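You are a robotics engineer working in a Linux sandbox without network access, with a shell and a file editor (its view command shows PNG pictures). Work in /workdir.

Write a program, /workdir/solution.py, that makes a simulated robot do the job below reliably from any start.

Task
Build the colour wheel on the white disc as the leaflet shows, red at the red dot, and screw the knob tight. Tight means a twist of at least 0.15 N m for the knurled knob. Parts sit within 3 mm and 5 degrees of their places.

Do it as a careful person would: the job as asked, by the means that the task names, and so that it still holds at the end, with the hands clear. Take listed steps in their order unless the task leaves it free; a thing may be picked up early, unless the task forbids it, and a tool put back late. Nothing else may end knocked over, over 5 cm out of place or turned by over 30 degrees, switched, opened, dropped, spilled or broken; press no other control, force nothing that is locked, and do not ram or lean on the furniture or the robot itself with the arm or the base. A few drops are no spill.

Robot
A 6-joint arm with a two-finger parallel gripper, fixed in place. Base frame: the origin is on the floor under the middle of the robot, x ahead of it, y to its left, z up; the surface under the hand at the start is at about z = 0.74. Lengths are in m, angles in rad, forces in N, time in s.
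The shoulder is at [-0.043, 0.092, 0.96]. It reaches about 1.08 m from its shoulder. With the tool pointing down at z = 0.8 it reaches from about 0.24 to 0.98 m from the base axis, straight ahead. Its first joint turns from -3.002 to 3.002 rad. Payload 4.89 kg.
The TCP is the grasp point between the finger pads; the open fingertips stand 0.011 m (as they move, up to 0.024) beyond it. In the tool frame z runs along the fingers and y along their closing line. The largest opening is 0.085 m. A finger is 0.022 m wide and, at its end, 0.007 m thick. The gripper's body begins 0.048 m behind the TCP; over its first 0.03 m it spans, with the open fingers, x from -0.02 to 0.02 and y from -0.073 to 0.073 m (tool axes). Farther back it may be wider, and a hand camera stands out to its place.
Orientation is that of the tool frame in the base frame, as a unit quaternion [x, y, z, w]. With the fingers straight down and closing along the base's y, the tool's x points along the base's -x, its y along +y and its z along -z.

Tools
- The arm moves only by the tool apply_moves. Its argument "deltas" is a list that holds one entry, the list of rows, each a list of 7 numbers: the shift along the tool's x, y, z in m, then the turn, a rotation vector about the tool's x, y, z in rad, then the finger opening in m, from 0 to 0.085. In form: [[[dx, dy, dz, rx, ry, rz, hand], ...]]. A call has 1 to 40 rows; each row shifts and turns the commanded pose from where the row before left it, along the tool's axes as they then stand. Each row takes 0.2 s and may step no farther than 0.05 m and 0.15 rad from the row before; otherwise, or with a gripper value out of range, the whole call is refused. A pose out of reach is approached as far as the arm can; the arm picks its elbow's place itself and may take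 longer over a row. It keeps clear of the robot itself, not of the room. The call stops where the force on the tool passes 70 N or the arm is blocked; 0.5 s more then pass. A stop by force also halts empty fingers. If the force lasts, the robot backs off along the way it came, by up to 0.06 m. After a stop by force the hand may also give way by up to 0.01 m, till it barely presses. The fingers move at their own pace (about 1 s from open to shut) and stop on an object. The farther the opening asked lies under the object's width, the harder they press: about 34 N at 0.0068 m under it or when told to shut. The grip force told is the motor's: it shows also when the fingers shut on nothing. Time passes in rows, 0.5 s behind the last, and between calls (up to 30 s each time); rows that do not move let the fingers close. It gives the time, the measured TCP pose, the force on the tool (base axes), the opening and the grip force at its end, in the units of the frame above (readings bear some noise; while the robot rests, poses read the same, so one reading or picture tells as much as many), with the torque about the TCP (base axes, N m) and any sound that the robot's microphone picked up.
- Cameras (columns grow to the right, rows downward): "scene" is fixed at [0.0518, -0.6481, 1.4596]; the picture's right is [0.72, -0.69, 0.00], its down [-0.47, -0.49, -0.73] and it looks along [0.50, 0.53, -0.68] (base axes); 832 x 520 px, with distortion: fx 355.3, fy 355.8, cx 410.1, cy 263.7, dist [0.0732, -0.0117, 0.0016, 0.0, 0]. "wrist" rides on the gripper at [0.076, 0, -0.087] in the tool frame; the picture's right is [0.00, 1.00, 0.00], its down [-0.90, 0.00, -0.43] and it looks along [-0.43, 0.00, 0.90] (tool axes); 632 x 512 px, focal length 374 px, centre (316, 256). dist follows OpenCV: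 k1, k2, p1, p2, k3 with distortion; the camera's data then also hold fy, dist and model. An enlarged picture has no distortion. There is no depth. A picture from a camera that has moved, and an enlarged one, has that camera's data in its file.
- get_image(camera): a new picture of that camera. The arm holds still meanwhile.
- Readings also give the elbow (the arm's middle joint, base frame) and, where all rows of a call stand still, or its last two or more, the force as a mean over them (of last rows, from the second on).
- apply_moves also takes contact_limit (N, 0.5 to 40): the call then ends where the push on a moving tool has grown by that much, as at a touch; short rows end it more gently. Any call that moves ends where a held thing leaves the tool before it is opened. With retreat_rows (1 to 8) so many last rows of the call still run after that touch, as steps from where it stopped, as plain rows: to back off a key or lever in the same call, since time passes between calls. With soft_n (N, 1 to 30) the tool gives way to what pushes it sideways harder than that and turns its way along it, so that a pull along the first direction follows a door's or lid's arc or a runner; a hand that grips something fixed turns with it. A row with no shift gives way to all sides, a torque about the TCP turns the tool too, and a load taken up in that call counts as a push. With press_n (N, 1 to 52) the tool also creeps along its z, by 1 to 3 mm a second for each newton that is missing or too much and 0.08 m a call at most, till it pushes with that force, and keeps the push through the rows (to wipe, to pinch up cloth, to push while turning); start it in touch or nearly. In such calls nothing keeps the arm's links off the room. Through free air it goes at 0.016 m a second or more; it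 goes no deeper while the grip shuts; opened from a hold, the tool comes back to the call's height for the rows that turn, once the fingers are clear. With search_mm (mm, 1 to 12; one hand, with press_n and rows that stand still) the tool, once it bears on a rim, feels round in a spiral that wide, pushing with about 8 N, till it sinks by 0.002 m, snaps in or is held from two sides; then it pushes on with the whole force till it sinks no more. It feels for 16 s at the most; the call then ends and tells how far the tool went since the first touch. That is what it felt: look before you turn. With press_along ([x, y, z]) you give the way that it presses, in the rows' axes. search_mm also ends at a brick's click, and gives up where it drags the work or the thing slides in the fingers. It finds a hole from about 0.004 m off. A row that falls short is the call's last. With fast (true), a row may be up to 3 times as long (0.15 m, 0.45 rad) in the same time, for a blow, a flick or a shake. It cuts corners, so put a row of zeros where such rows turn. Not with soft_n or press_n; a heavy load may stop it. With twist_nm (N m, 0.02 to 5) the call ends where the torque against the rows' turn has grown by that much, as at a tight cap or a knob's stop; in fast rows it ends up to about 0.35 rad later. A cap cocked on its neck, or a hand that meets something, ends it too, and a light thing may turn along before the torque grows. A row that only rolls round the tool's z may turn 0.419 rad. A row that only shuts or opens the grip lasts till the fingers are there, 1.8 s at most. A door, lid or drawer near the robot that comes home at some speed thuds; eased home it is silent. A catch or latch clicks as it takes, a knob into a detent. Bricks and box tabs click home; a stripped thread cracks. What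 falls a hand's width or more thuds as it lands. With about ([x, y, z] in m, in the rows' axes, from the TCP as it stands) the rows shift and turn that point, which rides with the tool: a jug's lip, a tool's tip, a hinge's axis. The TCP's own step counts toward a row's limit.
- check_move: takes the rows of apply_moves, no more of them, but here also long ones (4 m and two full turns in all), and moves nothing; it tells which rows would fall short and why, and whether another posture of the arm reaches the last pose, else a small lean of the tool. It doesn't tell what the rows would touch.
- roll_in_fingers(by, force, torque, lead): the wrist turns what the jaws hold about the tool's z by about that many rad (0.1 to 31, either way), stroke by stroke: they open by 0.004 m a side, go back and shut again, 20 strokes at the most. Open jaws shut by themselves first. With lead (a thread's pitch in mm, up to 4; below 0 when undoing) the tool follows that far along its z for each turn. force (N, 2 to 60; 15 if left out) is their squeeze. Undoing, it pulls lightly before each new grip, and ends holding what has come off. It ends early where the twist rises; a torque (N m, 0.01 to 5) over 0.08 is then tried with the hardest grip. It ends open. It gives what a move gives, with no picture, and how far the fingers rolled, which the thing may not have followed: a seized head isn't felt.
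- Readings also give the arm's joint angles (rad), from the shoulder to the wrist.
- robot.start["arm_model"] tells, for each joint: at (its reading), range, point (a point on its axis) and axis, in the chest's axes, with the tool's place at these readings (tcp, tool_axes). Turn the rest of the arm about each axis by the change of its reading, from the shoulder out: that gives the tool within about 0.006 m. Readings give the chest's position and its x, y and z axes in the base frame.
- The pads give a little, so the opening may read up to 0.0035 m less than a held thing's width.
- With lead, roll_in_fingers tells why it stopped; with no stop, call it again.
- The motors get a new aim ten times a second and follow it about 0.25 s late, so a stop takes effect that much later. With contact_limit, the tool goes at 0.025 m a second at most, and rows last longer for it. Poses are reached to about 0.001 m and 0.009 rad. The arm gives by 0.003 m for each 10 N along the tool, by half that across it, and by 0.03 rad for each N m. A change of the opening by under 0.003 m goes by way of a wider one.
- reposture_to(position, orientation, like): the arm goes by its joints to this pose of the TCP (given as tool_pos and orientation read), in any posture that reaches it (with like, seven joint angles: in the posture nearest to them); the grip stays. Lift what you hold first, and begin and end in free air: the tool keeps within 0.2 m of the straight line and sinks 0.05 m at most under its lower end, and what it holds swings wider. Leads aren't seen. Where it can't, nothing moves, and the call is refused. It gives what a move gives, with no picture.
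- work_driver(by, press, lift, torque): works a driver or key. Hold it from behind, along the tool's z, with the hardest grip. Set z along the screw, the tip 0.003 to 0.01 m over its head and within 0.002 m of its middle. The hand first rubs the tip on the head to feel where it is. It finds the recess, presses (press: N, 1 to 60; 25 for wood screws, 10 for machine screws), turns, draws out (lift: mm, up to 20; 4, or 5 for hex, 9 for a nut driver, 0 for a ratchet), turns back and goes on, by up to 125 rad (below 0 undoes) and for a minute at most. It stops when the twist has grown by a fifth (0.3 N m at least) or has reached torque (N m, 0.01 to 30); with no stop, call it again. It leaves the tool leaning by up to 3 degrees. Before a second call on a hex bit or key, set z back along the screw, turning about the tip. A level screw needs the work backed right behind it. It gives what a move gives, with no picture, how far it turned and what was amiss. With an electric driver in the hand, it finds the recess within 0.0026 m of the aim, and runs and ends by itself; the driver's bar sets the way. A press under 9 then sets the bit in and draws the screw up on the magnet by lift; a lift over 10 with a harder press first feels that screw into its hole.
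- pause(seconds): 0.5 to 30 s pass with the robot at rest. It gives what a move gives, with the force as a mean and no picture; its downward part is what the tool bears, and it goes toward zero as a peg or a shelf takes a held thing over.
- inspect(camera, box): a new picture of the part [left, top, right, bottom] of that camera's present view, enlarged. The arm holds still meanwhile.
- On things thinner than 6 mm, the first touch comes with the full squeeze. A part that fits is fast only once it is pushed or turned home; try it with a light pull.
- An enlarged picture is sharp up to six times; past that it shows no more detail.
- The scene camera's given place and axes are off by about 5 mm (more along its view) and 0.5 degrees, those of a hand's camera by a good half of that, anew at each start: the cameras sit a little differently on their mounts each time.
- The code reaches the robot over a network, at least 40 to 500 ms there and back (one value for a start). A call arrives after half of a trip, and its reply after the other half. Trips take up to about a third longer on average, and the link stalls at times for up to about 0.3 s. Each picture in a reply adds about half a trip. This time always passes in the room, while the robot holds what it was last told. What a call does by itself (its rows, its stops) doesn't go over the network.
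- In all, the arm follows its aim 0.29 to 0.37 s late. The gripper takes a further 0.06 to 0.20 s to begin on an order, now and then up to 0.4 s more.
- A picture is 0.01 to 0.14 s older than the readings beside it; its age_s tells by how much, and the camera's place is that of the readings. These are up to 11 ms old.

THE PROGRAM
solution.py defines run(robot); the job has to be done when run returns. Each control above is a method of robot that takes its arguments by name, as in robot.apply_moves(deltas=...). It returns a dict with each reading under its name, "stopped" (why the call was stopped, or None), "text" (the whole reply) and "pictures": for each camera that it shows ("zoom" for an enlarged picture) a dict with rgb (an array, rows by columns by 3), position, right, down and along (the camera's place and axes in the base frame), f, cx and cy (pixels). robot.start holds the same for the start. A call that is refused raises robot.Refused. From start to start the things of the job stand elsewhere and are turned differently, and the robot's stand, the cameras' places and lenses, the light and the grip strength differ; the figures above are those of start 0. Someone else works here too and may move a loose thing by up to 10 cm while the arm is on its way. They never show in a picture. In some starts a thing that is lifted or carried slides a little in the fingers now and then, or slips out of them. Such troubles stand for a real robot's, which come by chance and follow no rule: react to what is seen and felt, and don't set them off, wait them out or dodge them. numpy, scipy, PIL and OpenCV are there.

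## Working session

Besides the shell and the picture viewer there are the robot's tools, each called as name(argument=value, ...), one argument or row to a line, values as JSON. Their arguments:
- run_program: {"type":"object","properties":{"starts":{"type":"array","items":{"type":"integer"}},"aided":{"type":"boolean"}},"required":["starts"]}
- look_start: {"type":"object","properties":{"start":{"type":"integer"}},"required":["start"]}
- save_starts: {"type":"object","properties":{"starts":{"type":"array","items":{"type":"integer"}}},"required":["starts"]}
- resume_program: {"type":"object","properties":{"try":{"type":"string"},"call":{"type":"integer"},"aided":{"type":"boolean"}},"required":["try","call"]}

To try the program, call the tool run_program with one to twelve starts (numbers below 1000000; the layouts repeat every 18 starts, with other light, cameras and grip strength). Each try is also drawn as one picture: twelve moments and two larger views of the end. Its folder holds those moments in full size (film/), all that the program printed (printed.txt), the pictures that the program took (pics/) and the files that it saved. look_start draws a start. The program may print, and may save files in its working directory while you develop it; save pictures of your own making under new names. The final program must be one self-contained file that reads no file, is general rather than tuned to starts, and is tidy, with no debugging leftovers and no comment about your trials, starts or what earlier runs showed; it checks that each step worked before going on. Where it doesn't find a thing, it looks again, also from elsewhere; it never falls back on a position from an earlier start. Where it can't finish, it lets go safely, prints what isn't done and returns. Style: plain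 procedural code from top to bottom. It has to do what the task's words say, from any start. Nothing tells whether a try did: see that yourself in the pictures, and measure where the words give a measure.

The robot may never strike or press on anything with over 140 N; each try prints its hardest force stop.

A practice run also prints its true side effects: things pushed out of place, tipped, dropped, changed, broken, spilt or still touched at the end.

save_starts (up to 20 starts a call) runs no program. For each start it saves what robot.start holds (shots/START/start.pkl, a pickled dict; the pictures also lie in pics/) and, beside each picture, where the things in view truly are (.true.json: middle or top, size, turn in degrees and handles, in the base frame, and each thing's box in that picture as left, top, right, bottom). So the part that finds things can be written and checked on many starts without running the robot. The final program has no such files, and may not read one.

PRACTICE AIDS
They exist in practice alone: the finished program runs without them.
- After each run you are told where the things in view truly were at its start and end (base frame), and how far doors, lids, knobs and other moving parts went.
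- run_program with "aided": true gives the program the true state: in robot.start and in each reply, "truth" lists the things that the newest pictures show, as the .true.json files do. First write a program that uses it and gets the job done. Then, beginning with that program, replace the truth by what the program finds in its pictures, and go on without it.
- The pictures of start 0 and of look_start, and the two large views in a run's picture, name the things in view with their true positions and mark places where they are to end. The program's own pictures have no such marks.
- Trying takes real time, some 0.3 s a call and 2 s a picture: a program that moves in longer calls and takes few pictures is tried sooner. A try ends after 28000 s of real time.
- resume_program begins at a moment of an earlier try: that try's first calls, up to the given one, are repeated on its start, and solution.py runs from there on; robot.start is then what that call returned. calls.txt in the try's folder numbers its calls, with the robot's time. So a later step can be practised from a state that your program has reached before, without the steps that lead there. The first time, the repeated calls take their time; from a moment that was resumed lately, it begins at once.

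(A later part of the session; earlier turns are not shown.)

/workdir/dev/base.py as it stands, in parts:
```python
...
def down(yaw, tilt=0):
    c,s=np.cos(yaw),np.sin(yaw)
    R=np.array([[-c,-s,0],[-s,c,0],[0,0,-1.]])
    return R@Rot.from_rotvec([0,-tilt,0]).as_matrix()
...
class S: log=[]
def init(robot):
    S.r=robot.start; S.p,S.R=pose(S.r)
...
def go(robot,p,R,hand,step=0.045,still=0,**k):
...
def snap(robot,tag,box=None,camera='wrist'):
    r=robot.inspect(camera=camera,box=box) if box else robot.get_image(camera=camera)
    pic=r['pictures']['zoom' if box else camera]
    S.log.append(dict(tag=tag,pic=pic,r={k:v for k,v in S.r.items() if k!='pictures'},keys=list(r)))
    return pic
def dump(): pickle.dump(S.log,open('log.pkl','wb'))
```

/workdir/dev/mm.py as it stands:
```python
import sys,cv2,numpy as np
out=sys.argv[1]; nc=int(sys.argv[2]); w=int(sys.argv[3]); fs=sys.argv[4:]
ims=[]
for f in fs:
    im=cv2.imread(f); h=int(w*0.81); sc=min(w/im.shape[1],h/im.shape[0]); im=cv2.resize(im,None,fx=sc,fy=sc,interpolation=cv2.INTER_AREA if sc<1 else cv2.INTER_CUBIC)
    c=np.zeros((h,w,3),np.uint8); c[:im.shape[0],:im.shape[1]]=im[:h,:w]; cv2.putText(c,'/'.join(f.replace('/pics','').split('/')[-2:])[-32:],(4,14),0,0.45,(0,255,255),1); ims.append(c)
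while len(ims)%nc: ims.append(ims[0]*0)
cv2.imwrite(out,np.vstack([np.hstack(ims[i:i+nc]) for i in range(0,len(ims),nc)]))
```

run_program(
  starts=[16],
  aided=true,
)

```text
start 16: the program ran to its end; ended at 90 s after 63 calls; force stops 0; side effects: none; picture: runs/004_start16/film.png
truly, at the start (base frame, m): wheel disc middle [0.743, 0.299, 0.773], turned -39.0 degrees; red colour block middle [0.891, 0.117, 0.748], turned -47.0 degrees; orange colour block middle [0.572, 0.145, 0.748], turned 37.0 degrees; yellow colour block middle [1.007, 0.151, 0.748], turned -48.0 degrees; green colour block middle [0.386, 0.335, 0.748], turned -128.0 degrees; teal colour block middle [0.687, -0.047, 0.748], turned 87.0 degrees; blue colour block middle [0.587, 0.625, 0.748], turned 165.0 degrees; purple colour block middle [0.46, 0.431, 0.748], turned 132.0 degrees; pink colour block middle [0.84, 0.008, 0.748], turned 70.0 degrees; three-armed pointer middle [0.531, 0.238, 0.747], turned 130.0 degrees; knurled knob middle [0.656, 0.109, 0.748], turned -5.0 degrees
truly, at the end (base frame, m): wheel disc middle [0.743, 0.299, 0.773], turned -39.0 degrees; red colour block middle [0.891, 0.117, 0.748], turned -47.0 degrees; orange colour block middle [0.572, 0.145, 0.748], turned 37.0 degrees; yellow colour block middle [1.007, 0.151, 0.748], turned -48.0 degrees; green colour block middle [0.386, 0.335, 0.748], turned -128.0 degrees; teal colour block middle [0.687, -0.047, 0.748], turned 87.0 degrees; blue colour block middle [0.587, 0.625, 0.748], turned 165.0 degrees; purple colour block middle [0.46, 0.431, 0.748], turned 132.0 degrees; pink colour block middle [0.84, 0.008, 0.748], turned 70.0 degrees; three-armed pointer middle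 [0.531, 0.238, 0.747], turned 130.0 degrees; knurled knob middle [0.656, 0.109, 0.748], turned -5.0 degrees; leaflet middle [0.89, 0.494, 0.873], turned -45.0 degrees
, 'foot_top_z': [0.74, 0.756]}, {'name': 'pink colour block', 'centre': [0.84, 0.008, 0.748], 'size': [0.074, 0.052, 0.016], 'yaw': 70.0, 'tilt': 0, 'foot_top_z': [0.74, 0.756]}, {'name': 'three-armed pointer', 'centre': [0.531, 0.238, 0.747], 'size': [0.09, 0.078, 0.014], 'yaw': 130.0, 'tilt': 0, 'foot_top_z': [0.74, 0.754]}, {'name': 'knurled knob', 'centre': [0.656, 0.109, 0.748], 'size': [0.028, 0.028, 0.016], 'yaw': -5.0, 'tilt': 0, 'foot_top_z': [0.74, 0.756]}, {'name': 'leaflet', 'centre': [0.89, 0.494, 0.873], 'size': [0.42, 0.193, 0.265], 'yaw': -45.0, 'tilt': 0, 'foot_top_z': [0.74, 1.005]}], 'pictures': {}}
{'stopped': None, 'text': 'every row is in reach', 'every row is in reach': '', 'truth': [{'name': 'wheel disc', 'centre': [0.743, 0.299, 0.773], 'size': [0.232, 0.232, 0.066], 'yaw': -39.0, 'tilt': 0, 'foot_top_z': [0.74, 0.806]}, {'name': 'red colour block', 'centre': [0.891, 0.117, 0.748], 'size': [0.074, 0.052, 0.016], 'yaw': -47.0, 'tilt': 0, 'foot_top_z': [0.74, 0.756]}, {'name': 'orange colour block', 'centre': [0.572, 0.145, 0.748], 'size': [0.074, 0.052, 0.016], 'yaw': 37.0, 'tilt': 0, 'foot_top_z': [0.74, 0.756]}, {'name': 'yellow colour block', 'centre': [1.007, 0.151, 0.748], 'size': [0.074, 0.052, 0.016], 'yaw': -48.0, 'tilt': 0, 'foot_top_z': [0.74, 0.756]}, {'name': 'green colour block', 'centre': [0.386, 0.335, 0.748], 'size': [0.074, 0.052, 0.016], 'yaw': -128.0, 'tilt': 0, 'foot_top_z': [0.74, 0.756]}, {'name': 'teal colour block', 'centre': [0.687, -0.047, 0.748], 'size': [0.074, 0.052, 0.016], 'yaw': 87.0, 'tilt': 0, 'foot_top_z': [0.74, 0.756]}, {'name': 'blue colour block',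 'centre': [0.587, 0.625, 0.748], 'size': [0.074, 0.052, 0.016], 'yaw': 165.0, 'tilt': 0, 'foot_top_z': [0.74, 0.756]}, {'name': 'purple colour block', 'centre': [0.46, 0.431, 0.748], 'size': [0.074, 0.052, 0.016], 'yaw': 132.0, 'tilt': 0, 'foot_top_z': [0.74, 0.756]}, {'name': 'pink colour block', 'centre': [0.84, 0.008, 0.748], 'size': [0.074, 0.052, 0.016], 'yaw': 70.0, 'tilt': 0, 'foot_top_z': [0.74, 0.756]}, {'name': 'three-armed pointer', 'centre': [0.531, 0.238, 0.747], 'size': [0.09, 0.078, 0.014], 'yaw': 130.0, 'tilt': 0, 'foot_top_z': [0.74, 0.754]}, {'name': 'knurled knob', 'centre': [0.656, 0.109, 0.748], 'size': [0.028, 0.028, 0.016], 'yaw': -5.0, 'tilt': 0, 'foot_top_z': [0.74, 0.756]}, {'name': 'leaflet', 'centre': [0.89, 0.494, 0.873], 'size': [0.42, 0.193, 0.265], 'yaw': -45.0, 'tilt': 0, 'foot_top_z': [0.74, 1.005]}], 'pictures': {}}
```

```bash
cd /workdir/runs/004_start16; ls . pics | head -60; cut -c1-330 printed.txt
```

```text
.:
calls.txt
film
film.png
log.pkl
pics
printed.txt
solution.py

pics:
000_scene.json
000_scene.png
000_wrist.json
000_wrist.png
001_zoom.json
001_zoom.png
005_wrist.json
005_wrist.png
010_wrist.json
010_wrist.png
015_wrist.json
015_wrist.png
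020_wrist.json
020_wrist.png
025_wrist.json
025_wrist.png
030_wrist.json
030_wrist.png
031_zoom.json
031_zoom.png
046_wrist.json
046_wrist.png
051_wrist.json
051_wrist.png
056_wrist.json
056_wrist.png
061_wrist.json
061_wrist.png
066_wrist.json
066_wrist.png
071_wrist.json
071_wrist.png
['stopped', 'text', '5.44 times; it has an f, cx and cy of its own', 'truth', 'pictures']
go [0.743 0.299 0.93 ] err [ 1.8 -1.9 -0.4] rot [-1.8 -0.8 -1.4] None t 2.3 F [0.1, 0.6, 0.8] w 0.0854 0.1
  pause [0.743 0.299 0.93 ] err [ 1.4 -1.7 -0.2] rot [-1.1 -2.6 -1.4] None t 3.4 F [0.8, -0.8, -0.1] w 0.0854 0.0
  pause [0.743 0.299 0.93 ] err [ 1.4 -1.7 -0.2] rot [-1.1 -2.6 -1.4] None t 4.5 F [-0.1, 0.0, 1.0] w 0.0854 0.1
go [0.7501 0.2919 0.9   ] err [0.3 0.1 0.7] rot [ 0.8  1.8 -0.5] None t 7.7 F [-0.3, 0.5, -0.4] w 0.0854 0.0
  pause [0.7501 0.2919 0.9   ] err [0.3 0.1 0.8] rot [ 0.8  1.8 -0.5] None t 8.8 F [-0.4, 0.4, -0.5] w 0.0854 0.0
  pause [0.7501 0.2919 0.9   ] err [0.3 0.2 0.7] rot [ 0.8  1.8 -0.5] None t 9.9 F [-0.1, -0.2, 0.3] w 0.0854 0.0
go [0.7359 0.3061 0.9   ] err [-0.  -0.7 -0.5] rot [ 0.8  1.8 -5. ] None t 15.4 F [0.1, -0.4, 1.0] w 0.0854 0.1
  pause [0.7359 0.3061 0.9   ] err [-0.  -0.7 -0.7] rot [ 2.6  1.1 -2.3] None t 16.5 F [0.1, 0.9, -0.5] w 0.0854 0.0
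  pause [0.7359 0.3061 0.9   ] err [-0.  -0.7 -0.7] rot [ 2.6  1.1 -2.3] None t 17.6 F [0.4, -0.6, -0.6] w 0.0854 0.1
go [0.743 0.299 0.87 ] err [ 0.3  0.6 -0.6] rot [ 3.5  2.  -1.7] None t 20.5 F [-0.4, -0.2, -0.9] w 0.0854 0.0
  pause [0.743 0.299 0.87 ] err [ 0.4  0.5 -0.4] rot [3.5 2.  0. ] None t 21.6 F [1.0, -0.2, 0.0] w 0.0854 0.0
  pause [0.743 0.299 0.87 ] err [ 0.4  0.5 -0.4] rot [3.5 2.  0. ] None t 22.7 F [-0.8, 0.1, 0.3] w 0.0854 0.1
go [0.743 0.299 0.85 ] err [ 0.   0.8 -0.1] rot [-2.  4.  2.] None t 26.5 F [-0.3, -0.8, -0.5] w 0.0854 0.2
  pause [0.743 0.299 0.85 ] err [-0.3  1.   0.1] rot [-2.  4.  0.] None t 27.6 F [-0.2, 0.3, 0.5] w 0.0854 0.1
  pause [0.743 0.299 0.85 ] err [-0.3  1.   0.1] rot [-2.  4.  0.] None t 28.8 F [-0.9, 0.0, -0.5] w 0.0854 0.0
go [0.743 0.299 0.85 ] err [0.1 0.4 0.1] rot [-2.8  0.   2.8] None t 32.0 F [-0.4, 0.8, 0.4] w 0.0854 0.1
  pause [0.743 0.299 0.85 ] err [0.1 0.4 0.1] rot [-2.8  0.   0. ] None t 33.2 F [0.4, 0.3, -0.6] w 0.0854 0.1
  pause [0.743 0.299 0.85 ] err [0.1 0.4 0.1] rot [-2.8  0.   0. ] None t 34.3 F [0.2, -0.3, 0.1] w 0.0854 0.0
go [0.62 0.34 0.86] err [1.  1.4 2.1] rot [-0.8  1.8 -5.8] None t 36.6 F [-0.6, 0.5, -0.6] w 0.0854 0.1
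go [0.6205 0.3405 0.86  ] err [0.8 0.7 2.1] rot [-0.8  1.8 -5.8] None t 37.7 F [1.1, 0.5, 0.5] w 0.0854 0.1
go [0.621 0.341 0.86 ] err [1.  1.2 1.1] rot [-0.8  1.8 -5.8] None t 38.9 F [-0.3, -0.3, 0.5] w 0.0854 0.1
go [0.6215 0.3415 0.86  ] err [0.5 0.7 1.1] rot [-0.8  1.8 -5.8] None t 40.0 F [-0.3, 0.2, -0.1] w 0.0854 0.1
go [0.622 0.342 0.86 ] err [0.  0.1 1.1] rot [-0.8  1.8 -5.8] None t 41.1 F [-0.3, 0.5, -0.4] w 0.0854 0.0
go [0.6215 0.3415 0.86  ] err [0.5 0.7 1.1] rot [-0.8  1.8 -5.8] None t 42.2 F [-0.8, 0.8, -0.3] w 0.0854 0.1
go [0.621 0.341 0.86 ] err [0.4 0.2 0. ] rot [-0.8  1.8 -5.8] None t 43.3 F [0.0, -0.1, 0.3] w 0.0854 0.2
go [0.6205 0.3405 0.86  ] err [0.3 0.  0.2] rot [-0.8  1.8 -5.8] None t 44.4 F [-0.9, -0.1, -0.8] w 0.0854 0.1
go [0.62 0.34 0.86] err [0.8 0.5 0.2] rot [-0.8  1.8 -5.8] None t 45.5 F [-0.1, -0.2, 0.3] w 0.0854 0.1
go [0.56 0.36 0.8 ] err [ 0.7 -1.5  0.4] rot [-1.8 -0.8 -5.8] None t 46.6 F [0.4, 0.7, -0.3] w 0.0854 0.0
go [0.56  0.36  0.785] err [ 1.6 -1.2  0.8] rot [-0.8  1.8 -5.8] None t 48.6 F [0.4, 0.2, 0.1] w 0.0854 0.0
go [0.56  0.36  0.745] err [-0.1 -0.1  5.6] rot [-0.8  1.8 -5.8] stopped in row 20: the force on the tool changed by as much as was asked; the commanded pose now lies on the row's line, as far along as the tool got t 53.4 F [0.4, -0.3, 0.5] w 0.0854 0.1
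time: 53.4
tool_pos: [0.5599, 0.3599, 0.7506]
orientation: [-0.38, 0.925, 0.0, -0.001]
ft_force: [0.4, -0.3, 0.5]
ft_torque: [0.0, -0.01, -0.01]
width: 0.0854
grasp_force: 0.1
joint angles: [0.405, 0.648, 0.0, 1.819, 2.464, 1.573, -0.375]
elbow: [0.2911, 0.1058, 1.2989]
joints allow a turn about the tool's z of: [3.316, -2.618]
chest position: [-0.0, -0.0001, 0.9601]
chest axes: [[1.0, 0.0, 0.0], [0.0, 1.0, 0.0], [0.0, 0.0, 1.0]]
stopped in row 20: the force on the tool changed by as much as was asked; the commanded pose now lies on the row's line, as far along as the tool got [0.5599, 0.3599, 0.7506]
  pause [0.5599 0.3599 0.7506] err [-0.8  0.9  0.4] rot [0. 0. 0.] None t 54.5 F [0.9, 0.4, 0.1] w 0.0854 0.1
go [0.56  0.36  0.785] err [0.3 0.5 0.2] rot [ 0.8 -1.8  5. ] None t 56.4 F [0.0, -0.2, 0.3] w 0.0643 0.0
go [0.56  0.36  0.745] err [ 0.2  0.5 13. ] rot [ 0.8 -1.8  5. ] stopped in row 17: the force on the tool changed by as much as was asked; the commanded pose now lies on the row's line, as far along as the tool got t 60.6 F [-0.2, -0.8, 1.2] w 0.0643 0.0
 [0.5602, 0.3605, 0.758]
  pause [0.5602 0.3605 0.758 ] err [0. 0. 0.] rot [0. 0. 0.] None t 61.8 F [0.3, -0.4, -0.3] w 0.0643 0.1
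go [0.56  0.36  0.785] err [ 1.  -0.1 -0.4] rot [ 0.8 -1.8  5. ] None t 63.7 F [0.0, 0.6, 0.2] w 0.0523 0.0
go [0.56  0.36  0.745] err [-0.1  0.4 15.3] rot [ 0.8 -1.8  5. ] stopped in row 15: the force on the tool changed by as much as was asked; the commanded pose now lies on the row's line, as far along as the tool got t 67.6 F [-0.2, -0.6, 0.9] w 0.0523 0.1
 [0.5599, 0.3604, 0.7603]
  pause [0.5599 0.3604 0.7603] err [ 0.  -0.1  0. ] rot [0. 0. 0.] None t 68.7 F [-0.3, -1.2, -0.1] w 0.0523 0.2
go [0.56  0.36  0.785] err [0.  0.5 0.5] rot [ 0.8 -1.8 -4. ] None t 70.6 F [-0.3, 0.2, -0.4] w 0.0285 0.0
go [0.56  0.36  0.745] err [-0.4 -1.6 18.7] rot [ 0.8 -1.8 -4. ] stopped in row 14: the force on the tool changed by as much as was asked; the commanded pose now lies on the row's line, as far along as the tool got t 74.1 F [0.3, 0.0, -0.6] w 0.0285 0.0
 [0.5596, 0.3584, 0.7637]
  pause [0.5596 0.3584 0.7637] err [0.  0.1 0. ] rot [0. 0. 0.] None t 75.2 F [0.3, 0.3, 0.2] w 0.0285 0.1
go [0.56  0.36  0.785] err [-0.4  0.1 -0.4] rot [-4.1  4.8 -4. ] None t 77.2 F [-0.2, 0.4, -0.2] w 0.0205 0.0
go [0.56  0.36  0.745] err [ 0.6  1.6 19.2] rot [-4.1  4.8 -4. ] stopped in row 13: the force on the tool changed by as much as was asked; the commanded pose now lies on the row's line, as far along as the tool got t 80.6 F [-0.3, 0.2, 1.3] w 0.0205 0.7
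 [0.5606, 0.3616, 0.7642]
  pause [0.5606 0.3616 0.7642] err [ 0.1 -0.1  0. ] rot [0. 0. 0.] None t 81.7 F [-0.2, 0.3, 0.6] w 0.0205 0.0
go [0.56  0.36  0.785] err [-0.4  0.5  0.1] rot [ 0.8 -1.8  5. ] None t 83.6 F [0.5, 0.4, -0.3] w 0.0002 31.7
go [0.56  0.36  0.745] err [-0.9 -0.4 18.8] rot [ 0.8 -1.8  5. ] stopped in row 13: the force on the tool changed by as much as was asked; the commanded pose now lies on the row's line, as far along as the tool got t 87.0 F [-0.1, 0.1, -0.2] w 0.0002 31.9
 [0.5591, 0.3596, 0.7638]
  pause [0.5591 0.3596 0.7638] err [0. 0. 0.] rot [0. 0. 0.] None t 88.2 F [0.0, 0.2, -0.5] w 0.0002 32.3
go [0.56 0.36 0.85] err [ 2.2  2.3 -2.1] rot [ 6.3  0.4 -5.8] None t 89.9 F [0.8, -0.1, 0.2] w 0.0853 0.1
{'stopped': None, 'text': 'would fall short: row 1 (row 1: joint 3 at its end (1 is at the shoulder); short by 0.098 m and 0.0 rad; no clear posture reaches the last pose from here)', 'would fall short': 'row 1 (row 1: joint 3 at its end (1 is at the shoulder); short by 0.098 m and 0.0 rad; no clear posture reaches the last pose
{'stopped': None, 'text': 'every row is in reach', 'every row is in reach': '', 'truth': [{'name': 'wheel disc', 'centre': [0.743, 0.299, 0.773], 'size': [0.232, 0.232, 0.066], 'yaw': -39.0, 'tilt': 0, 'foot_top_z': [0.74, 0.806]}, {'name': 'red colour block', 'centre': [0.891, 0.117, 0.748], 'size': [0.074, 0.052, 0.016], 'yaw'
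```

```bash
cd /workdir/runs/004_start16/pics; python3 ../../../dev/mm.py /workdir/dev/a.png 3 632 001_zoom.png 015_wrist.png 020_wrist.png 031_zoom.png 056_wrist.png 066_wrist.png
```

```text
(no output)
```

View /workdir/dev/a.png

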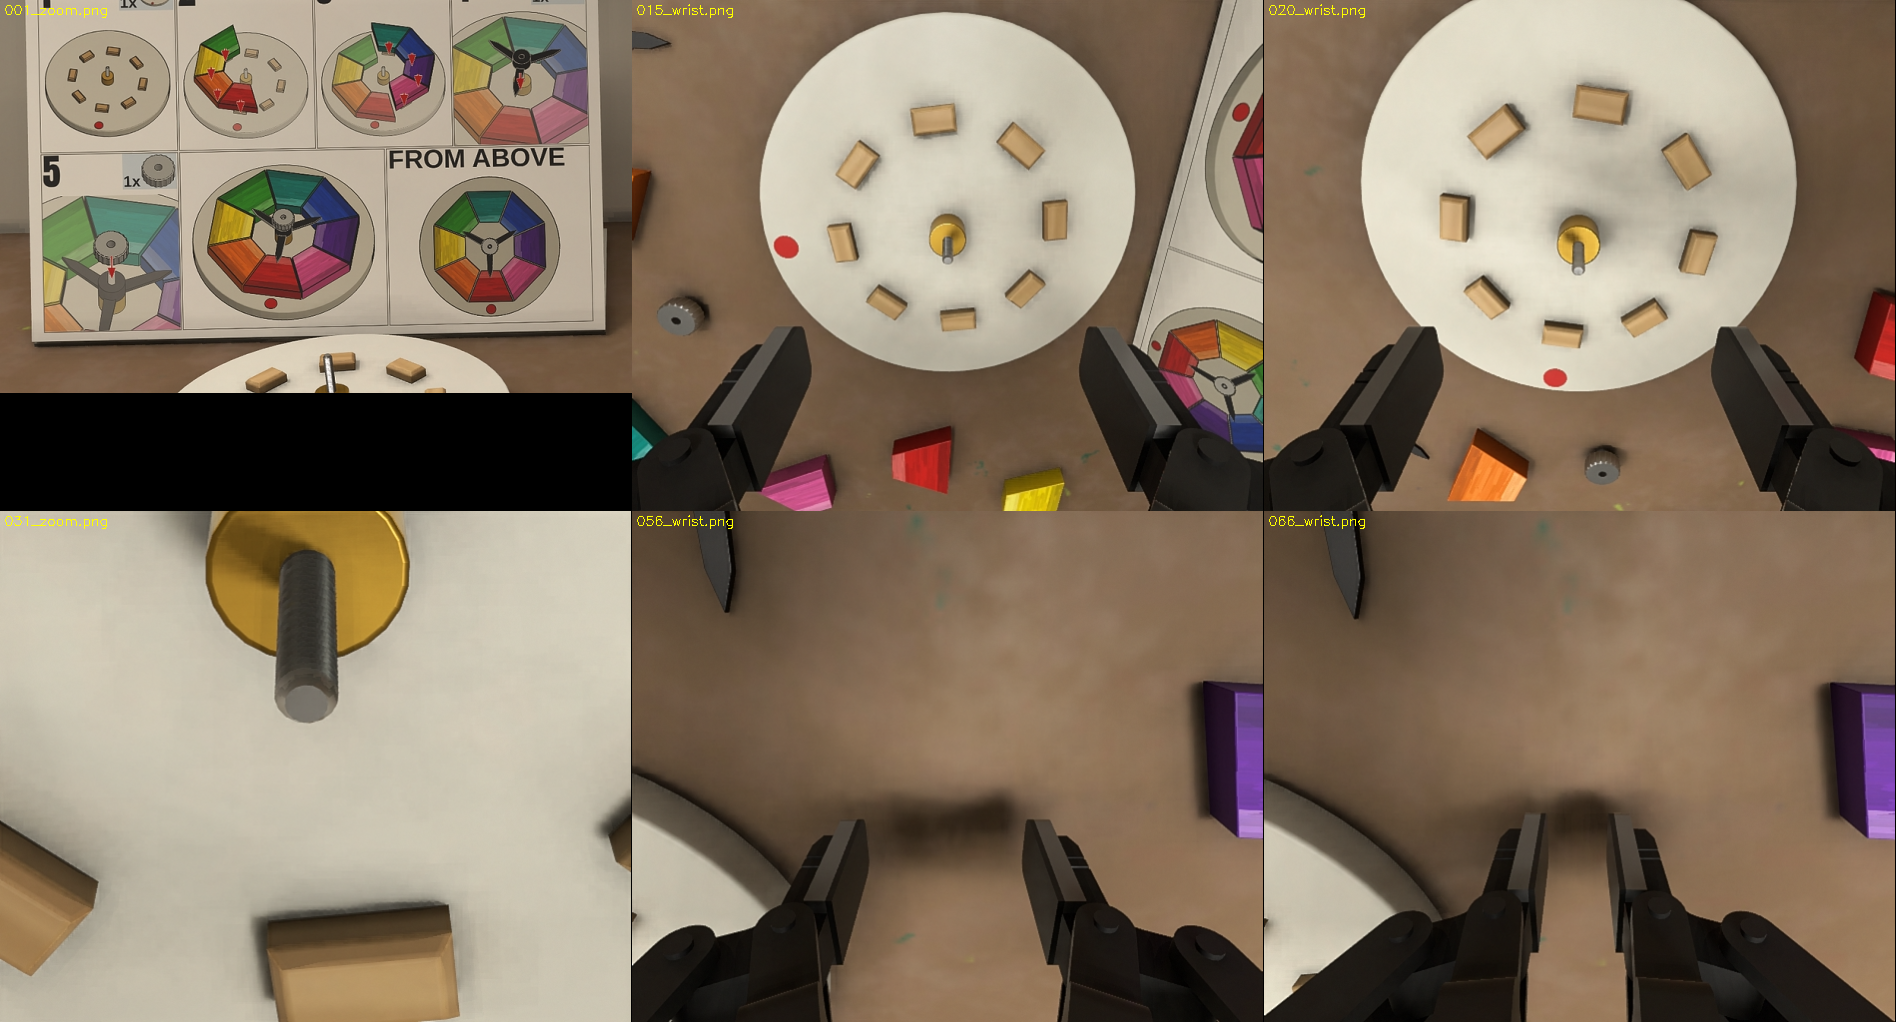

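```bash
cd /workdir; cat > dev/cal1.py <<'E'
import pickle,numpy as np,cv2
from scipy.spatial.transform import Rotation as Rot
from scipy.optimize import least_squares
from scipy.ndimage import map_coordinates
np.set_printoptions(precision=4,suppress=True,linewidth=200)
L=pickle.load(open('runs/004_start16/log.pkl','rb'))
pics=[l['pic'] for l in L if l['tag']=='disc']
def cam(p,e):
    R=np.array([p['right'],p['down'],p['along']]).T; R=Rot.from_matrix(R).as_matrix()
    return p['position']+R@e[:3], R@Rot.from_rotvec(e[3:6]).as_matrix()
def proj(p,e,X):
    t,R=cam(p,e); Y=(np.atleast_2d(X)-t)@R
    return Y[:,:2]/Y[:,2:]*p['f']*(1+e[6])+[p['cx']+e[7],p['cy']+e[8]]
def back(p,e,uv,z):
    t,R=cam(p,e); uv=np.atleast_2d(uv); d=np.c_[(uv-[p['cx']+e[7],p['cy']+e[8]])/(p['f']*(1+e[6])),np.ones(len(uv))]@R.T
    return t+d*((z-t[2])/d[:,2])[:,None]
if __name__=='__main__':
  obs=[]
  e=np.zeros(9)
  for p in pics:
    im=p['rgb'].astype(float); g=im[...,2]
    a=np.linspace(0,2*np.pi,180,endpoint=False)
    X=np.c_[.743+.116*np.cos(a),.299+.116*np.sin(a),0*a+.756]; X2=np.c_[.743+.117*np.cos(a),.299+.117*np.sin(a),0*a+.756]
    u=proj(p,e,X); n=proj(p,e,X2)-u; n/=np.linalg.norm(n,axis=1)[:,None]
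    s=np.arange(-14,14.01,.25); P=u[:,None]+s[None,:,None]*n[:,None]
    v=map_coordinates(g,[P[...,1],P[...,0]],order=1,cval=np.nan)
    pts=[]
    for i in range(len(a)):
        if np.isnan(v[i]).any() or v[i].min()<45: continue
        d=v[i,:-4]-v[i,4:]; k=d.argmax()
        if d[k]<30 or k<8 or k>len(d)-9: continue
        w=np.maximum(d[k-6:k+7],0); pts.append(u[i]+n[i]*((s[k-4:k+9]*w).sum()/w.sum()))
    red=(im[...,0]-im[...,1]>80)&(abs(im[...,1]-im[...,2])<25)
    nn,lab,st,ce=cv2.connectedComponentsWithStats(red.astype(np.uint8))
    dot=None
    for k in range(1,nn):
        Xd=back(p,e,ce[k],.756)[0]
        if abs(np.hypot(Xd[0]-.743,Xd[1]-.299)-.104)<.01 and st[k,4]>100: dot=ce[k]; print('dot',Xd,st[k])
    obs.append((np.array(pts),dot)); print(len(pts))
  def res(x,fix):
    e=x[:9]; c=x[9:12]; r=[]
    for p,(pts,dot) in zip(pics,obs):
        X=back(p,e,pts,c[2]); r.append((np.hypot(*(X[:,:2]-c[:2]).T)-x[14])*1000)
        if dot is not None: r.append((back(p,e,dot,c[2])[0,:2]-x[12:14])*3000)
    r.append([(x[i]-v)*1e5 for i,v in fix.items()])
    return np.concatenate(r)
  for fix in ({6:0,7:0,8:0,11:.756},{6:0,7:-.5,8:-.5,11:.756},{7:-.5,8:-.5,11:.756},{6:0,7:-.5,8:-.5}):
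    x0=np.r_[np.zeros(9),.743,.299,.756,.68,.22,.116]
    o=least_squares(res,x0,args=(fix,),loss='soft_l1',f_scale=.2,x_scale=1e-3)
    x=o.x; print(x[:3]*1000,np.degrees(x[3:6]),x[6:9],x[9:]*1000,np.median(abs(o.fun)),o.fun.std(), np.hypot(*(x[12:14]-x[9:11])),np.degrees(np.arctan2(*(x[12:14]-x[9:11])[::-1])))
    if len(fix)==4: np.save('dev/x1.npy',x)
    print([ (np.round(np.median(abs(np.hypot(*(back(p,x[:9],pts,x[11])[:,:2]-x[9:11]).T)-x[14])*1000),3)) for p,(pts,_) in zip(pics,obs)])
E
python3 dev/cal1.py
```

```text
dot [0.6785 0.2164 0.756 ] [285  11  27  31 673]
162
dot [0.6724 0.2174 0.756 ] [469 200  26  24 466]
171
dot [0.6774 0.2097 0.756 ] [142 237  25  21 406]
179
91
dot [0.679  0.2114 0.756 ] [ 102   90   38   39 1133]
46
dot [0.6744 0.2175 0.756 ] [ 456   44   39   43 1283]
46
[ 0.2647 -3.6093  9.1765] [ 0.2149  0.1424 -0.0997] [-0.  0.  0.] [743.2381 299.4492 756.     678.2855 217.4454 115.9806] 0.08561529373594945 0.7589514728974526 0.10461109438999143 -128.38162738898035
[np.float64(0.064), np.float64(0.077), np.float64(0.07), np.float64(0.172), np.float64(0.092), np.float64(0.158)]
[ 0.4216 -3.4846  9.1136] [ 0.3021  0.0503 -0.1083] [-0.  -0.5 -0.5] [743.2371 299.4491 756.     678.28   217.4452 116.0452] 0.0848543454377293 0.7628758234293602 0.1046138993982456 -128.38349131080537
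[np.float64(0.066), np.float64(0.076), np.float64(0.07), np.float64(0.17), np.float64(0.097), np.float64(0.154)]
[ 0.6303 -4.0693  9.4376] [ 0.1977 -0.0064 -0.0074] [-0.0059 -0.5    -0.5   ] [743.2252 299.4463 756.     677.7132 217.0991 116.5126] 0.08858442626043239 0.7604652746368632 0.10522776411733495 -128.504317565703
[np.float64(0.066), np.float64(0.073), np.float64(0.085), np.float64(0.146), np.float64(0.126), np.float64(0.153)]
[ 0.4888 -4.8145 11.9693] [ 0.3086  0.0297 -0.0576] [-0.  -0.5 -0.5] [743.2322 299.4505 752.8286 678.2008 217.5111 116.05  ] 0.08439776501780599 0.7639404522004226 0.10460954757886451 -128.43731901403038
[np.float64(0.066), np.float64(0.077), np.float64(0.065), np.float64(0.17), np.float64(0.099), np.float64(0.161)]
```

```bash
cd /workdir; cat dev/base.py > solution.py; cat >> solution.py <<'E'
def touch(robot,xy,z0,z1,yaw,w=0.0):
    go(robot,[*xy,z0],down(yaw),w,still=2)
    r=go(robot,[*xy,z1],down(yaw),w,step=0.001,contact_limit=2.0)
    S.p=np.array([*xy,S.p[2]]);S.R=down(yaw)
    print('TOUCH',r['tool_pos'])
    go(robot,[*xy,z0],down(yaw),w)
def run(robot):
    init(robot)
    c=np.array([.7432,.2994]); a=np.radians(-128.4); u=np.array([np.cos(a),np.sin(a)])
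    yaw=np.radians(45)
    go(robot,[*(c+.15*u),.9],down(yaw),0.0)
    touch(robot,c+.15*u,.78,.75,yaw)
    go(robot,[*(c+.15*u),.81],down(yaw),0.0)
    touch(robot,c+.095*u,.81,.775,yaw)
    touch(robot,c+.06*u,.81,.775,yaw)
    go(robot,[*(c+.06*u),.85],down(yaw),0.0)
    touch(robot,c,.85,.815,yaw)
    touch(robot,c,.84,.80,yaw,0.010)
    # side looks
    go(robot,[*(c+.10*u),.86],down(yaw),0.085)
    go(robot,[*(c+.12*u),.80],down(yaw,0.7),0.085,still=2)
    snap(robot,'side'); snap(robot,'side',[216,140,416,302])
    go(robot,[*(c+.10*u),.86],down(yaw),0.085)
    # orange block
    b=np.array([.572,.145]); by=np.radians(37)
    go(robot,[*b,.84],down(by),0.085,still=2); snap(robot,'block')
    go(robot,[*b,.80],down(by+np.pi/2),0.085,still=2); snap(robot,'block')
    go(robot,[*b,.80],down(by),0.07,still=2); snap(robot,'block')
    go(robot,[*b,.7635],down(by),0.07,still=2)
    go(robot,[*b,.7635],down(by),0.04,still=5); snap(robot,'held'); print(S.r['text'])
    go(robot,[*b,.85],down(by),0.04,still=3); snap(robot,'held')
    cam=robot.start['pictures']['scene']
    p=np.array([.45,-.15,1.05]); z=cam['position']-p; z/=np.linalg.norm(z); z[2]=0; z/=np.linalg.norm(z)
    yw=np.arctan2(z[1],z[0])
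    go(robot,p,down(by),0.04)
    go(robot,p,down(yw),0.04)
    go(robot,p,down(yw,1.5),0.04,still=3)
    Y=p-cam['position']; uv=np.array([Y@cam['right'],Y@cam['down']])/(Y@cam['along'])*cam['f']+[cam['cx'],cam['cy']]
    snap(robot,'under',[int(uv[0]-70),int(uv[1]-45),int(uv[0]+70),int(uv[1]+45)],'scene')
    snap(robot,'under',None,'scene')
    go(robot,p,down(yw),0.04)
    go(robot,[*b,.85],down(by),0.04)
    go(robot,[*b,.765],down(by),0.04)
    go(robot,[*b,.765],down(by),0.07,still=3)
    go(robot,[*b,.85],down(by),0.07)
    dump()
E
```

```text
(no output)
```

run_program(
  starts=[16],
)

```text
start 16: the program ran to its end; ended at 90 s after 44 calls; force stops 0; side effects: none; picture: runs/005_start16/film.png
truly, at the start (base frame, m): wheel disc middle [0.743, 0.299, 0.773], turned -39.0 degrees; red colour block middle [0.891, 0.117, 0.748], turned -47.0 degrees; orange colour block middle [0.572, 0.145, 0.748], turned 37.0 degrees; yellow colour block middle [1.007, 0.151, 0.748], turned -48.0 degrees; green colour block middle [0.386, 0.335, 0.748], turned -128.0 degrees; teal colour block middle [0.687, -0.047, 0.748], turned 87.0 degrees; blue colour block middle [0.587, 0.625, 0.748], turned 165.0 degrees; purple colour block middle [0.46, 0.431, 0.748], turned 132.0 degrees; pink colour block middle [0.84, 0.008, 0.748], turned 70.0 degrees; three-armed pointer middle [0.531, 0.238, 0.747], turned 130.0 degrees; knurled knob middle [0.656, 0.109, 0.748], turned -5.0 degrees
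truly, at the end (base frame, m): wheel disc middle [0.743, 0.299, 0.773], turned -39.0 degrees; red colour block middle [0.891, 0.117, 0.748], turned -47.0 degrees; orange colour block middle [0.573, 0.145, 0.748], turned 37.0 degrees; yellow colour block middle [1.007, 0.151, 0.748], turned -48.0 degrees; green colour block middle [0.386, 0.335, 0.748], turned -128.0 degrees; teal colour block middle [0.687, -0.047, 0.748], turned 87.0 degrees; blue colour block middle [0.587, 0.625, 0.748], turned 165.0 degrees; purple colour block middle [0.46, 0.431, 0.748], turned 132.0 degrees; pink colour block middle [0.84, 0.008, 0.748], turned 70.0 degrees; three-armed pointer middle [0.531, 0.238, 0.747], turned 130.0 degrees; knurled knob middle [0.656, 0.109, 0.748], turned -5.0 degrees; brass spacer middle [0.894, -0.088, 0.746], turned -50.0 degrees; pressure block middle [0.94, -0.042, 0.747], turned -41.0 degrees
 -0.9, -0.1] w 0.0099 0.0
TOUCH [0.7432, 0.2992, 0.8034]
go [0.7432 0.2994 0.84  ] err [0.8 0.6 1. ] rot [-1.8 -0.8  0.5] None t 45.9 F [0.4, -0.1, -0.5] w 0.0099 0.2
go [0.6811 0.221  0.86  ] err [-0.9  0.8 -1.2] rot [ 0.8 -1.8  0.5] None t 47.2 F [-0.5, 0.2, 0.1] w 0.0852 0.2
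go [0.6687 0.2054 0.8   ] err [-1.3 -1.3 -0.2] rot [ 0.  -0.3 -1.1] None t 49.4 F [0.0, -0.3, -0.3] w 0.0848 0.1
go [0.6811 0.221  0.86  ] err [ 0.7  1.2 -0.1] rot [-1.8 -0.8 -1.4] None t 51.4 F [0.8, -0.2, -0.4] w 0.0848 0.0
go [0.572 0.145 0.84 ] err [ 1.3 -0.6  0.6] rot [-2.5  1.3  1.5] None t 53.1 F [-0.1, 0.1, -0.4] w 0.0848 0.1
go [0.572 0.145 0.8  ] err [ 0.2  1.4 -0.5] rot [-3.6  1.8  3.1] None t 56.8 F [-0.5, 0.4, 0.6] w 0.0848 0.0
go [0.572 0.145 0.8  ] err [ 0.1 -0.2  0.3] rot [1.3 2.5 1.5] None t 60.5 F [0.1, -0.9, 1.0] w 0.0702 0.1
go [0.572  0.145  0.7635] err [-1.2 -0.6  0.5] rot [1.3 2.5 1.5] None t 62.1 F [0.3, 0.9, 0.4] w 0.0702 0.1
go [0.572  0.145  0.7635] err [-1.2 -0.6  0.7] rot [1.3 2.5 1.5] None t 64.6 F [0.9, 0.9, 0.6] w 0.0521 43.6
time: 64.6
tool_pos: [0.5708, 0.1444, 0.7642]
orientation: [-0.318, 0.948, 0.001, -0.001]
ft_force: [0.9, 0.9, 0.6]
mean force: [-0.02, 0.06, 0.33]
ft_torque: [-0.03, 0.01, -0.01]
width: 0.0521
grasp_force: 43.6
joint angles: [0.021, 0.49, 0.0, 2.073, 2.562, 1.571, -0.628]
elbow: [0.2584, 0.0101, 1.336]
joints allow a turn about the tool's z of: [3.665, -2.443]
chest position: [-0.0, -0.0001, 0.9601]
chest axes: [[1.0, 0.0, 0.0], [0.0, 1.0, 0.0], [0.0, 0.0, 1.0]]
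go [0.572 0.145 0.85 ] err [ 0.8  0.2 -1.7] rot [1.3 2.5 1.5] None t 66.5 F [-0.9, -0.1, 0.9] w 0.0521 44.0
go [ 0.45 -0.15  1.05] err [-0.5  0.   2.7] rot [1.3 2.5 1.5] None t 69.2 F [-0.5, 0.2, -0.2] w 0.0521 44.0
go [ 0.45 -0.15  1.05] err [-1.2  0.3 -0.1] rot [4.5 0.1 1.4] None t 73.9 F [-0.6, 0.1, -0.4] w 0.0521 43.5
go [ 0.45 -0.15  1.05] err [-1.   0.2 -0.6] rot [-0.4 -1.8  1.2] None t 77.4 F [0.5, 0.3, -0.5] w 0.0521 44.0
go [ 0.45 -0.15  1.05] err [-0.1  0.8  0.4] rot [ 1.  -1.8  0.4] None t 80.7 F [-1.0, -0.6, -0.5] w 0.0521 43.2
go [0.572 0.145 0.85 ] err [ 1.6  1.4 -0.9] rot [-2.5  1.3  1.5] None t 85.4 F [-0.2, -0.2, -0.6] w 0.0521 43.7
go [0.572 0.145 0.765] err [ 0.6 -0.7 -0.3] rot [-3.2  3.2 -0.4] None t 86.5 F [0.3, 0.1, -0.3] w 0.0521 43.9
go [0.572 0.145 0.765] err [ 0.6 -0.8 -0.3] rot [-3.2  3.2 -0.4] None t 88.4 F [0.6, 0.5, 0.0] w 0.0699 0.1
go [0.572 0.145 0.85 ] err [ 0.8 -1.5 -0.5] rot [-2.5  1.3 -0.4] None t 89.6 F [0.3, -0.1, 0.0] w 0.0699 0.1
```

```bash
cd /workdir/runs/005_start16; grep TOUCH printed.txt; cd pics; ls *.png; python3 ../../../dev/mm.py /workdir/dev/a.png 3 632 $(ls *.png | tail -n +3)
```

```text
TOUCH [0.6501, 0.1817, 0.7638]
TOUCH [0.6833, 0.2259, 0.7857]
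TOUCH [0.706, 0.2535, 0.7936]
TOUCH [0.7431, 0.299, 0.8298]
TOUCH [0.7432, 0.2992, 0.8034]
000_scene.png
000_wrist.png
027_wrist.png
028_zoom.png
032_wrist.png
035_wrist.png
037_wrist.png
041_wrist.png
043_wrist.png
049_zoom.png
050_scene.png
```

View /workdir/dev/a.png

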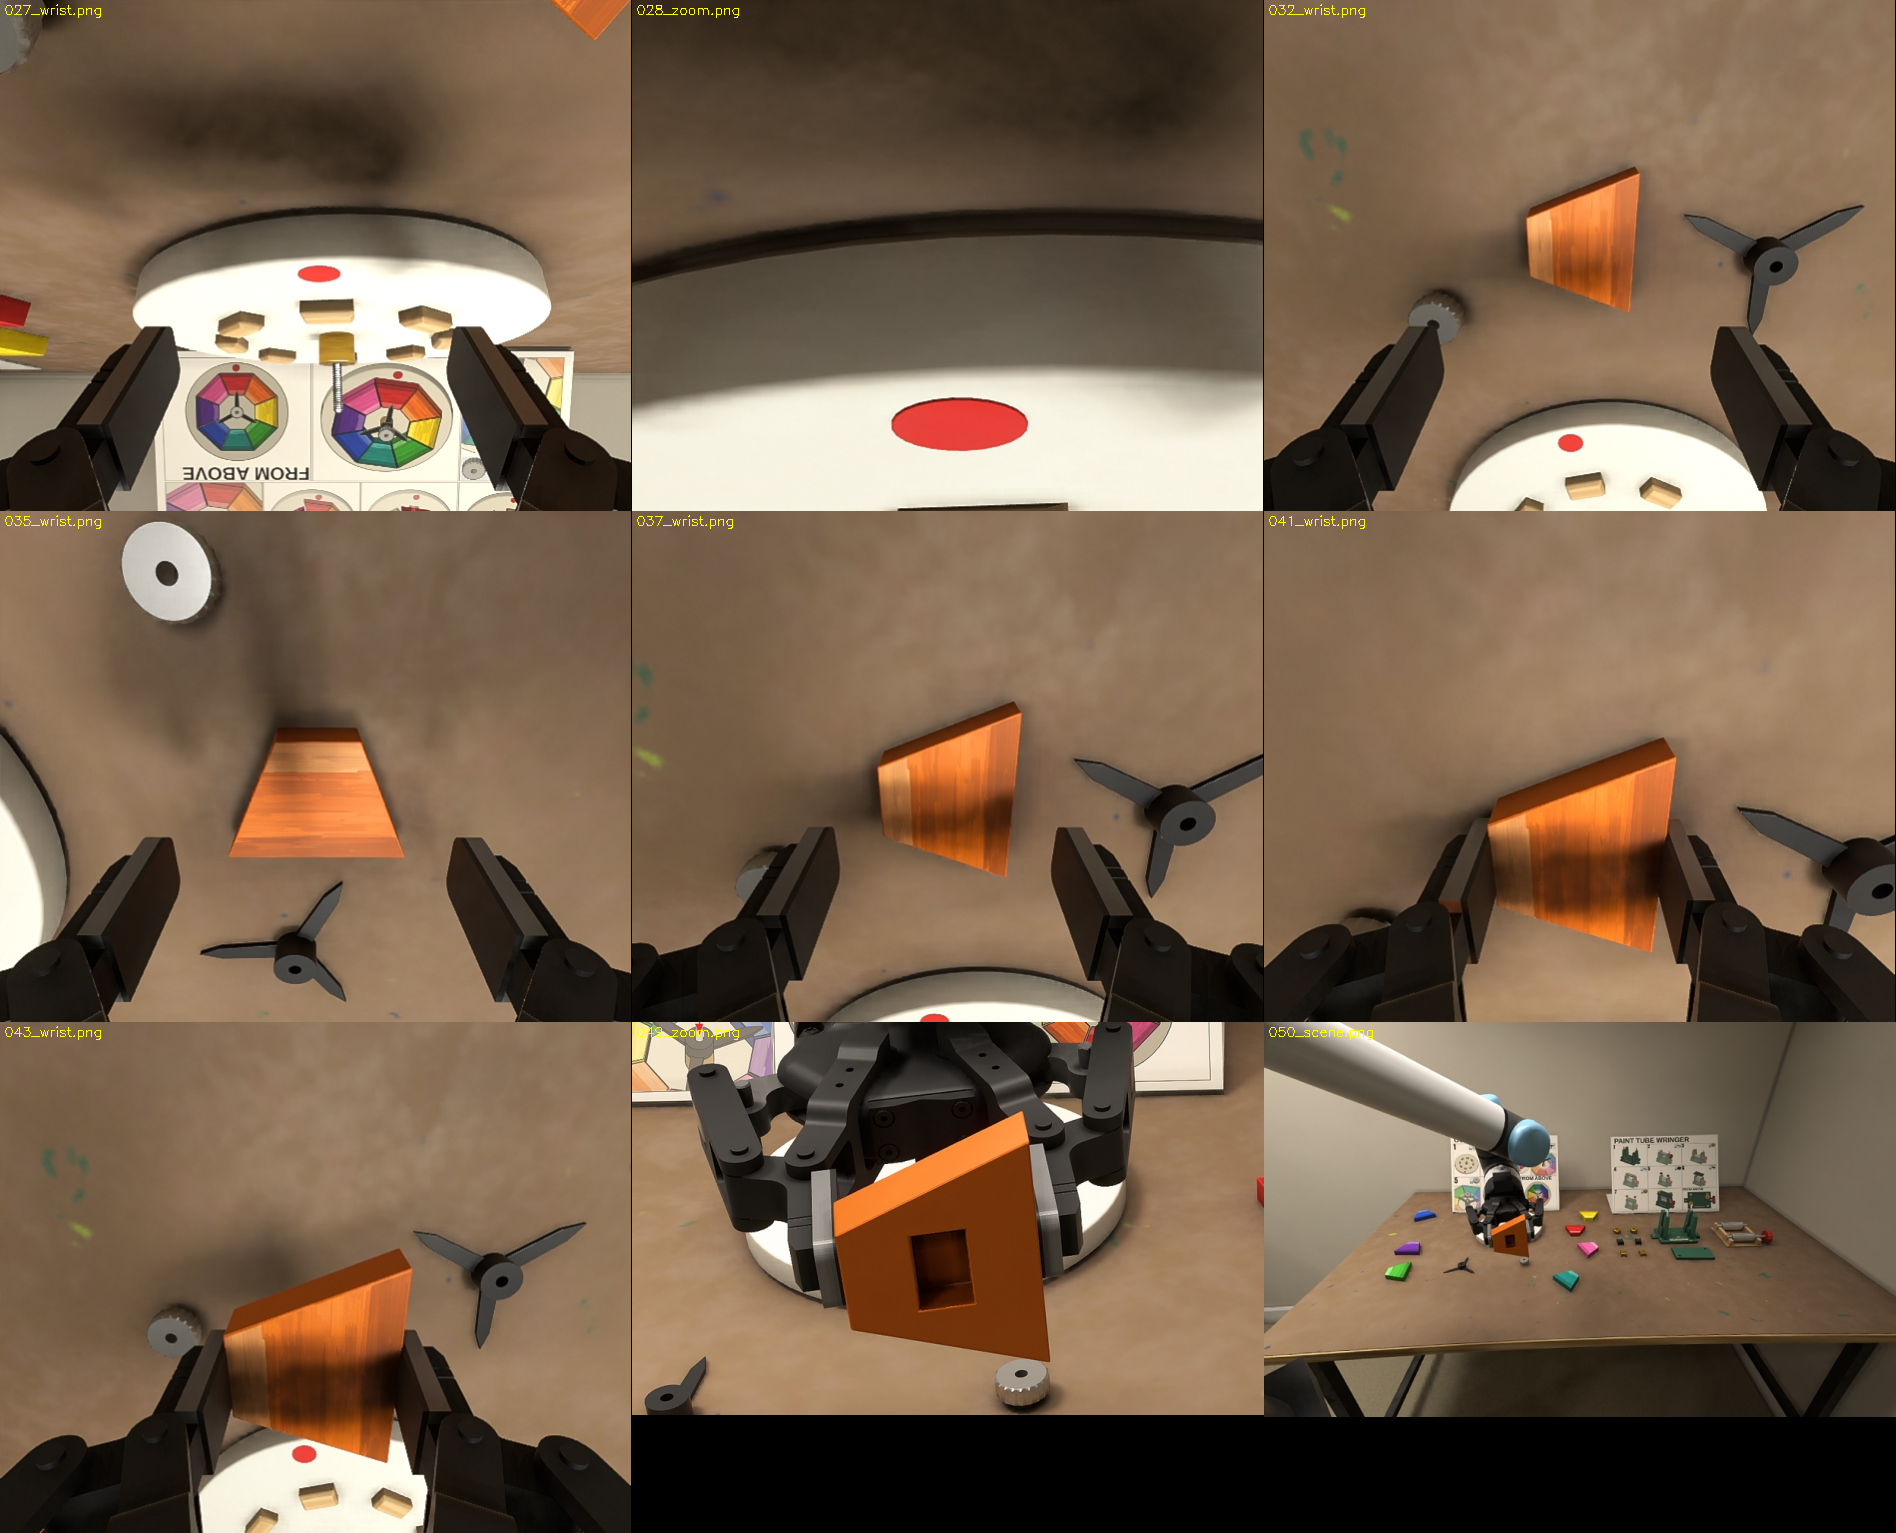

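```bash
cd /workdir; sed -i 's/\.756/.762/g' dev/cal1.py; python3 dev/cal1.py | tail -8; cat > dev/rect.py <<'E'
import sys; sys.path.insert(0,'dev')
from cal1 import *
x=np.load('dev/x1.npy'); e=x[:9]
def rect(p,c,a,z,half,n=600,grid=.005,e=e):
    s=np.linspace(-half,half,n); U,V=np.meshgrid(s,-s)
    X=np.stack([c[0]+U*np.cos(a)-V*np.sin(a),c[1]+U*np.sin(a)+V*np.cos(a),0*U+z],-1)
    uv=proj(p,e,X.reshape(-1,3)).reshape(n,n,2).astype(np.float32)
    im=cv2.remap(p['rgb'],uv[...,0],uv[...,1],cv2.INTER_CUBIC)[...,::-1].copy(); o=im.copy()
    for k in range(-int(half/grid),int(half/grid)+1):
        q=int(round((k*grid+half)/(2*half)*(n-1))); col=(255,0,0) if k else (0,0,255)
        cv2.line(o,(q,0),(q,n),col,1); cv2.line(o,(0,q),(n,q),col,1)
    return cv2.addWeighted(im,.7,o,.3,0)
if __name__=='__main__':
    c=x[9:11]; a=np.arctan2(*(x[12:14]-c)[::-1]); u=np.array([np.cos(a),np.sin(a)])
    L5=pickle.load(open('runs/005_start16/log.pkl','rb'))
    bl=[l['pic'] for l in L5 if l['tag']=='block']
    z=[l['pic'] for l in L if l['tag']=='stud'][0]
    ims=[rect(pics[0],c+.064*u,a,.762,.025),rect(pics[4],c,a,.780,.025),rect(z,c,a,.806,.01,grid=.001),
      rect(bl[1],[.572,.145],np.radians(37),.756,.05),rect(bl[1],[.656,.109],0,.756,.025),rect(bl[0],[.531,.238],np.radians(130),.754,.06)]
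    cv2.imwrite('dev/a.png',np.vstack([np.hstack(ims[:3]),np.hstack(ims[3:])]))
E
python3 dev/rect.py
```

```text
[ 0.6034 -1.6398  4.4248] [0.1199 0.0456 0.1154] [-0.  0.  0.] [743.2022 299.4833 762.     677.918  217.7962 115.6438] 0.10011529001797276 0.1900612570132474 0.10456961889026468 -128.6317906885171
[np.float64(0.073), np.float64(0.146), np.float64(0.065), np.float64(0.138), np.float64(0.099), np.float64(0.139)]
[ 0.8116 -1.5316  4.3629] [ 0.2039 -0.0581  0.1204] [-0.  -0.5 -0.5] [743.201  299.4826 762.     677.8361 217.7623 115.7084] 0.10008260817546272 0.1942204843039139 0.10464602126938896 -128.65497271807277
[np.float64(0.07), np.float64(0.144), np.float64(0.063), np.float64(0.14), np.float64(0.096), np.float64(0.133)]
[ 0.8106 -1.8369  4.6079] [ 0.1518 -0.0624  0.1445] [-0.0037 -0.5    -0.5   ] [743.1978 299.4825 762.     677.6693 217.584  115.9742] 0.0993469849906864 0.1882163100761395 0.10488730868489349 -128.6639690451123
[np.float64(0.054), np.float64(0.145), np.float64(0.076), np.float64(0.134), np.float64(0.111), np.float64(0.132)]
[   7.5409 -765.0588 1776.8964] [22.8605 -9.2152 37.7362] [ 0.  -0.5 -0.5] [ 733.9479  298.0782 -959.6536  744.1408  300.0219   19.3749] 2.135192608927097 6.299105234854903 0.010376612315312098 10.796314921240043
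[np.float64(0.131), np.float64(3.776), np.float64(4.162), np.float64(2.006), np.float64(1.791), np.float64(3.184)]
```

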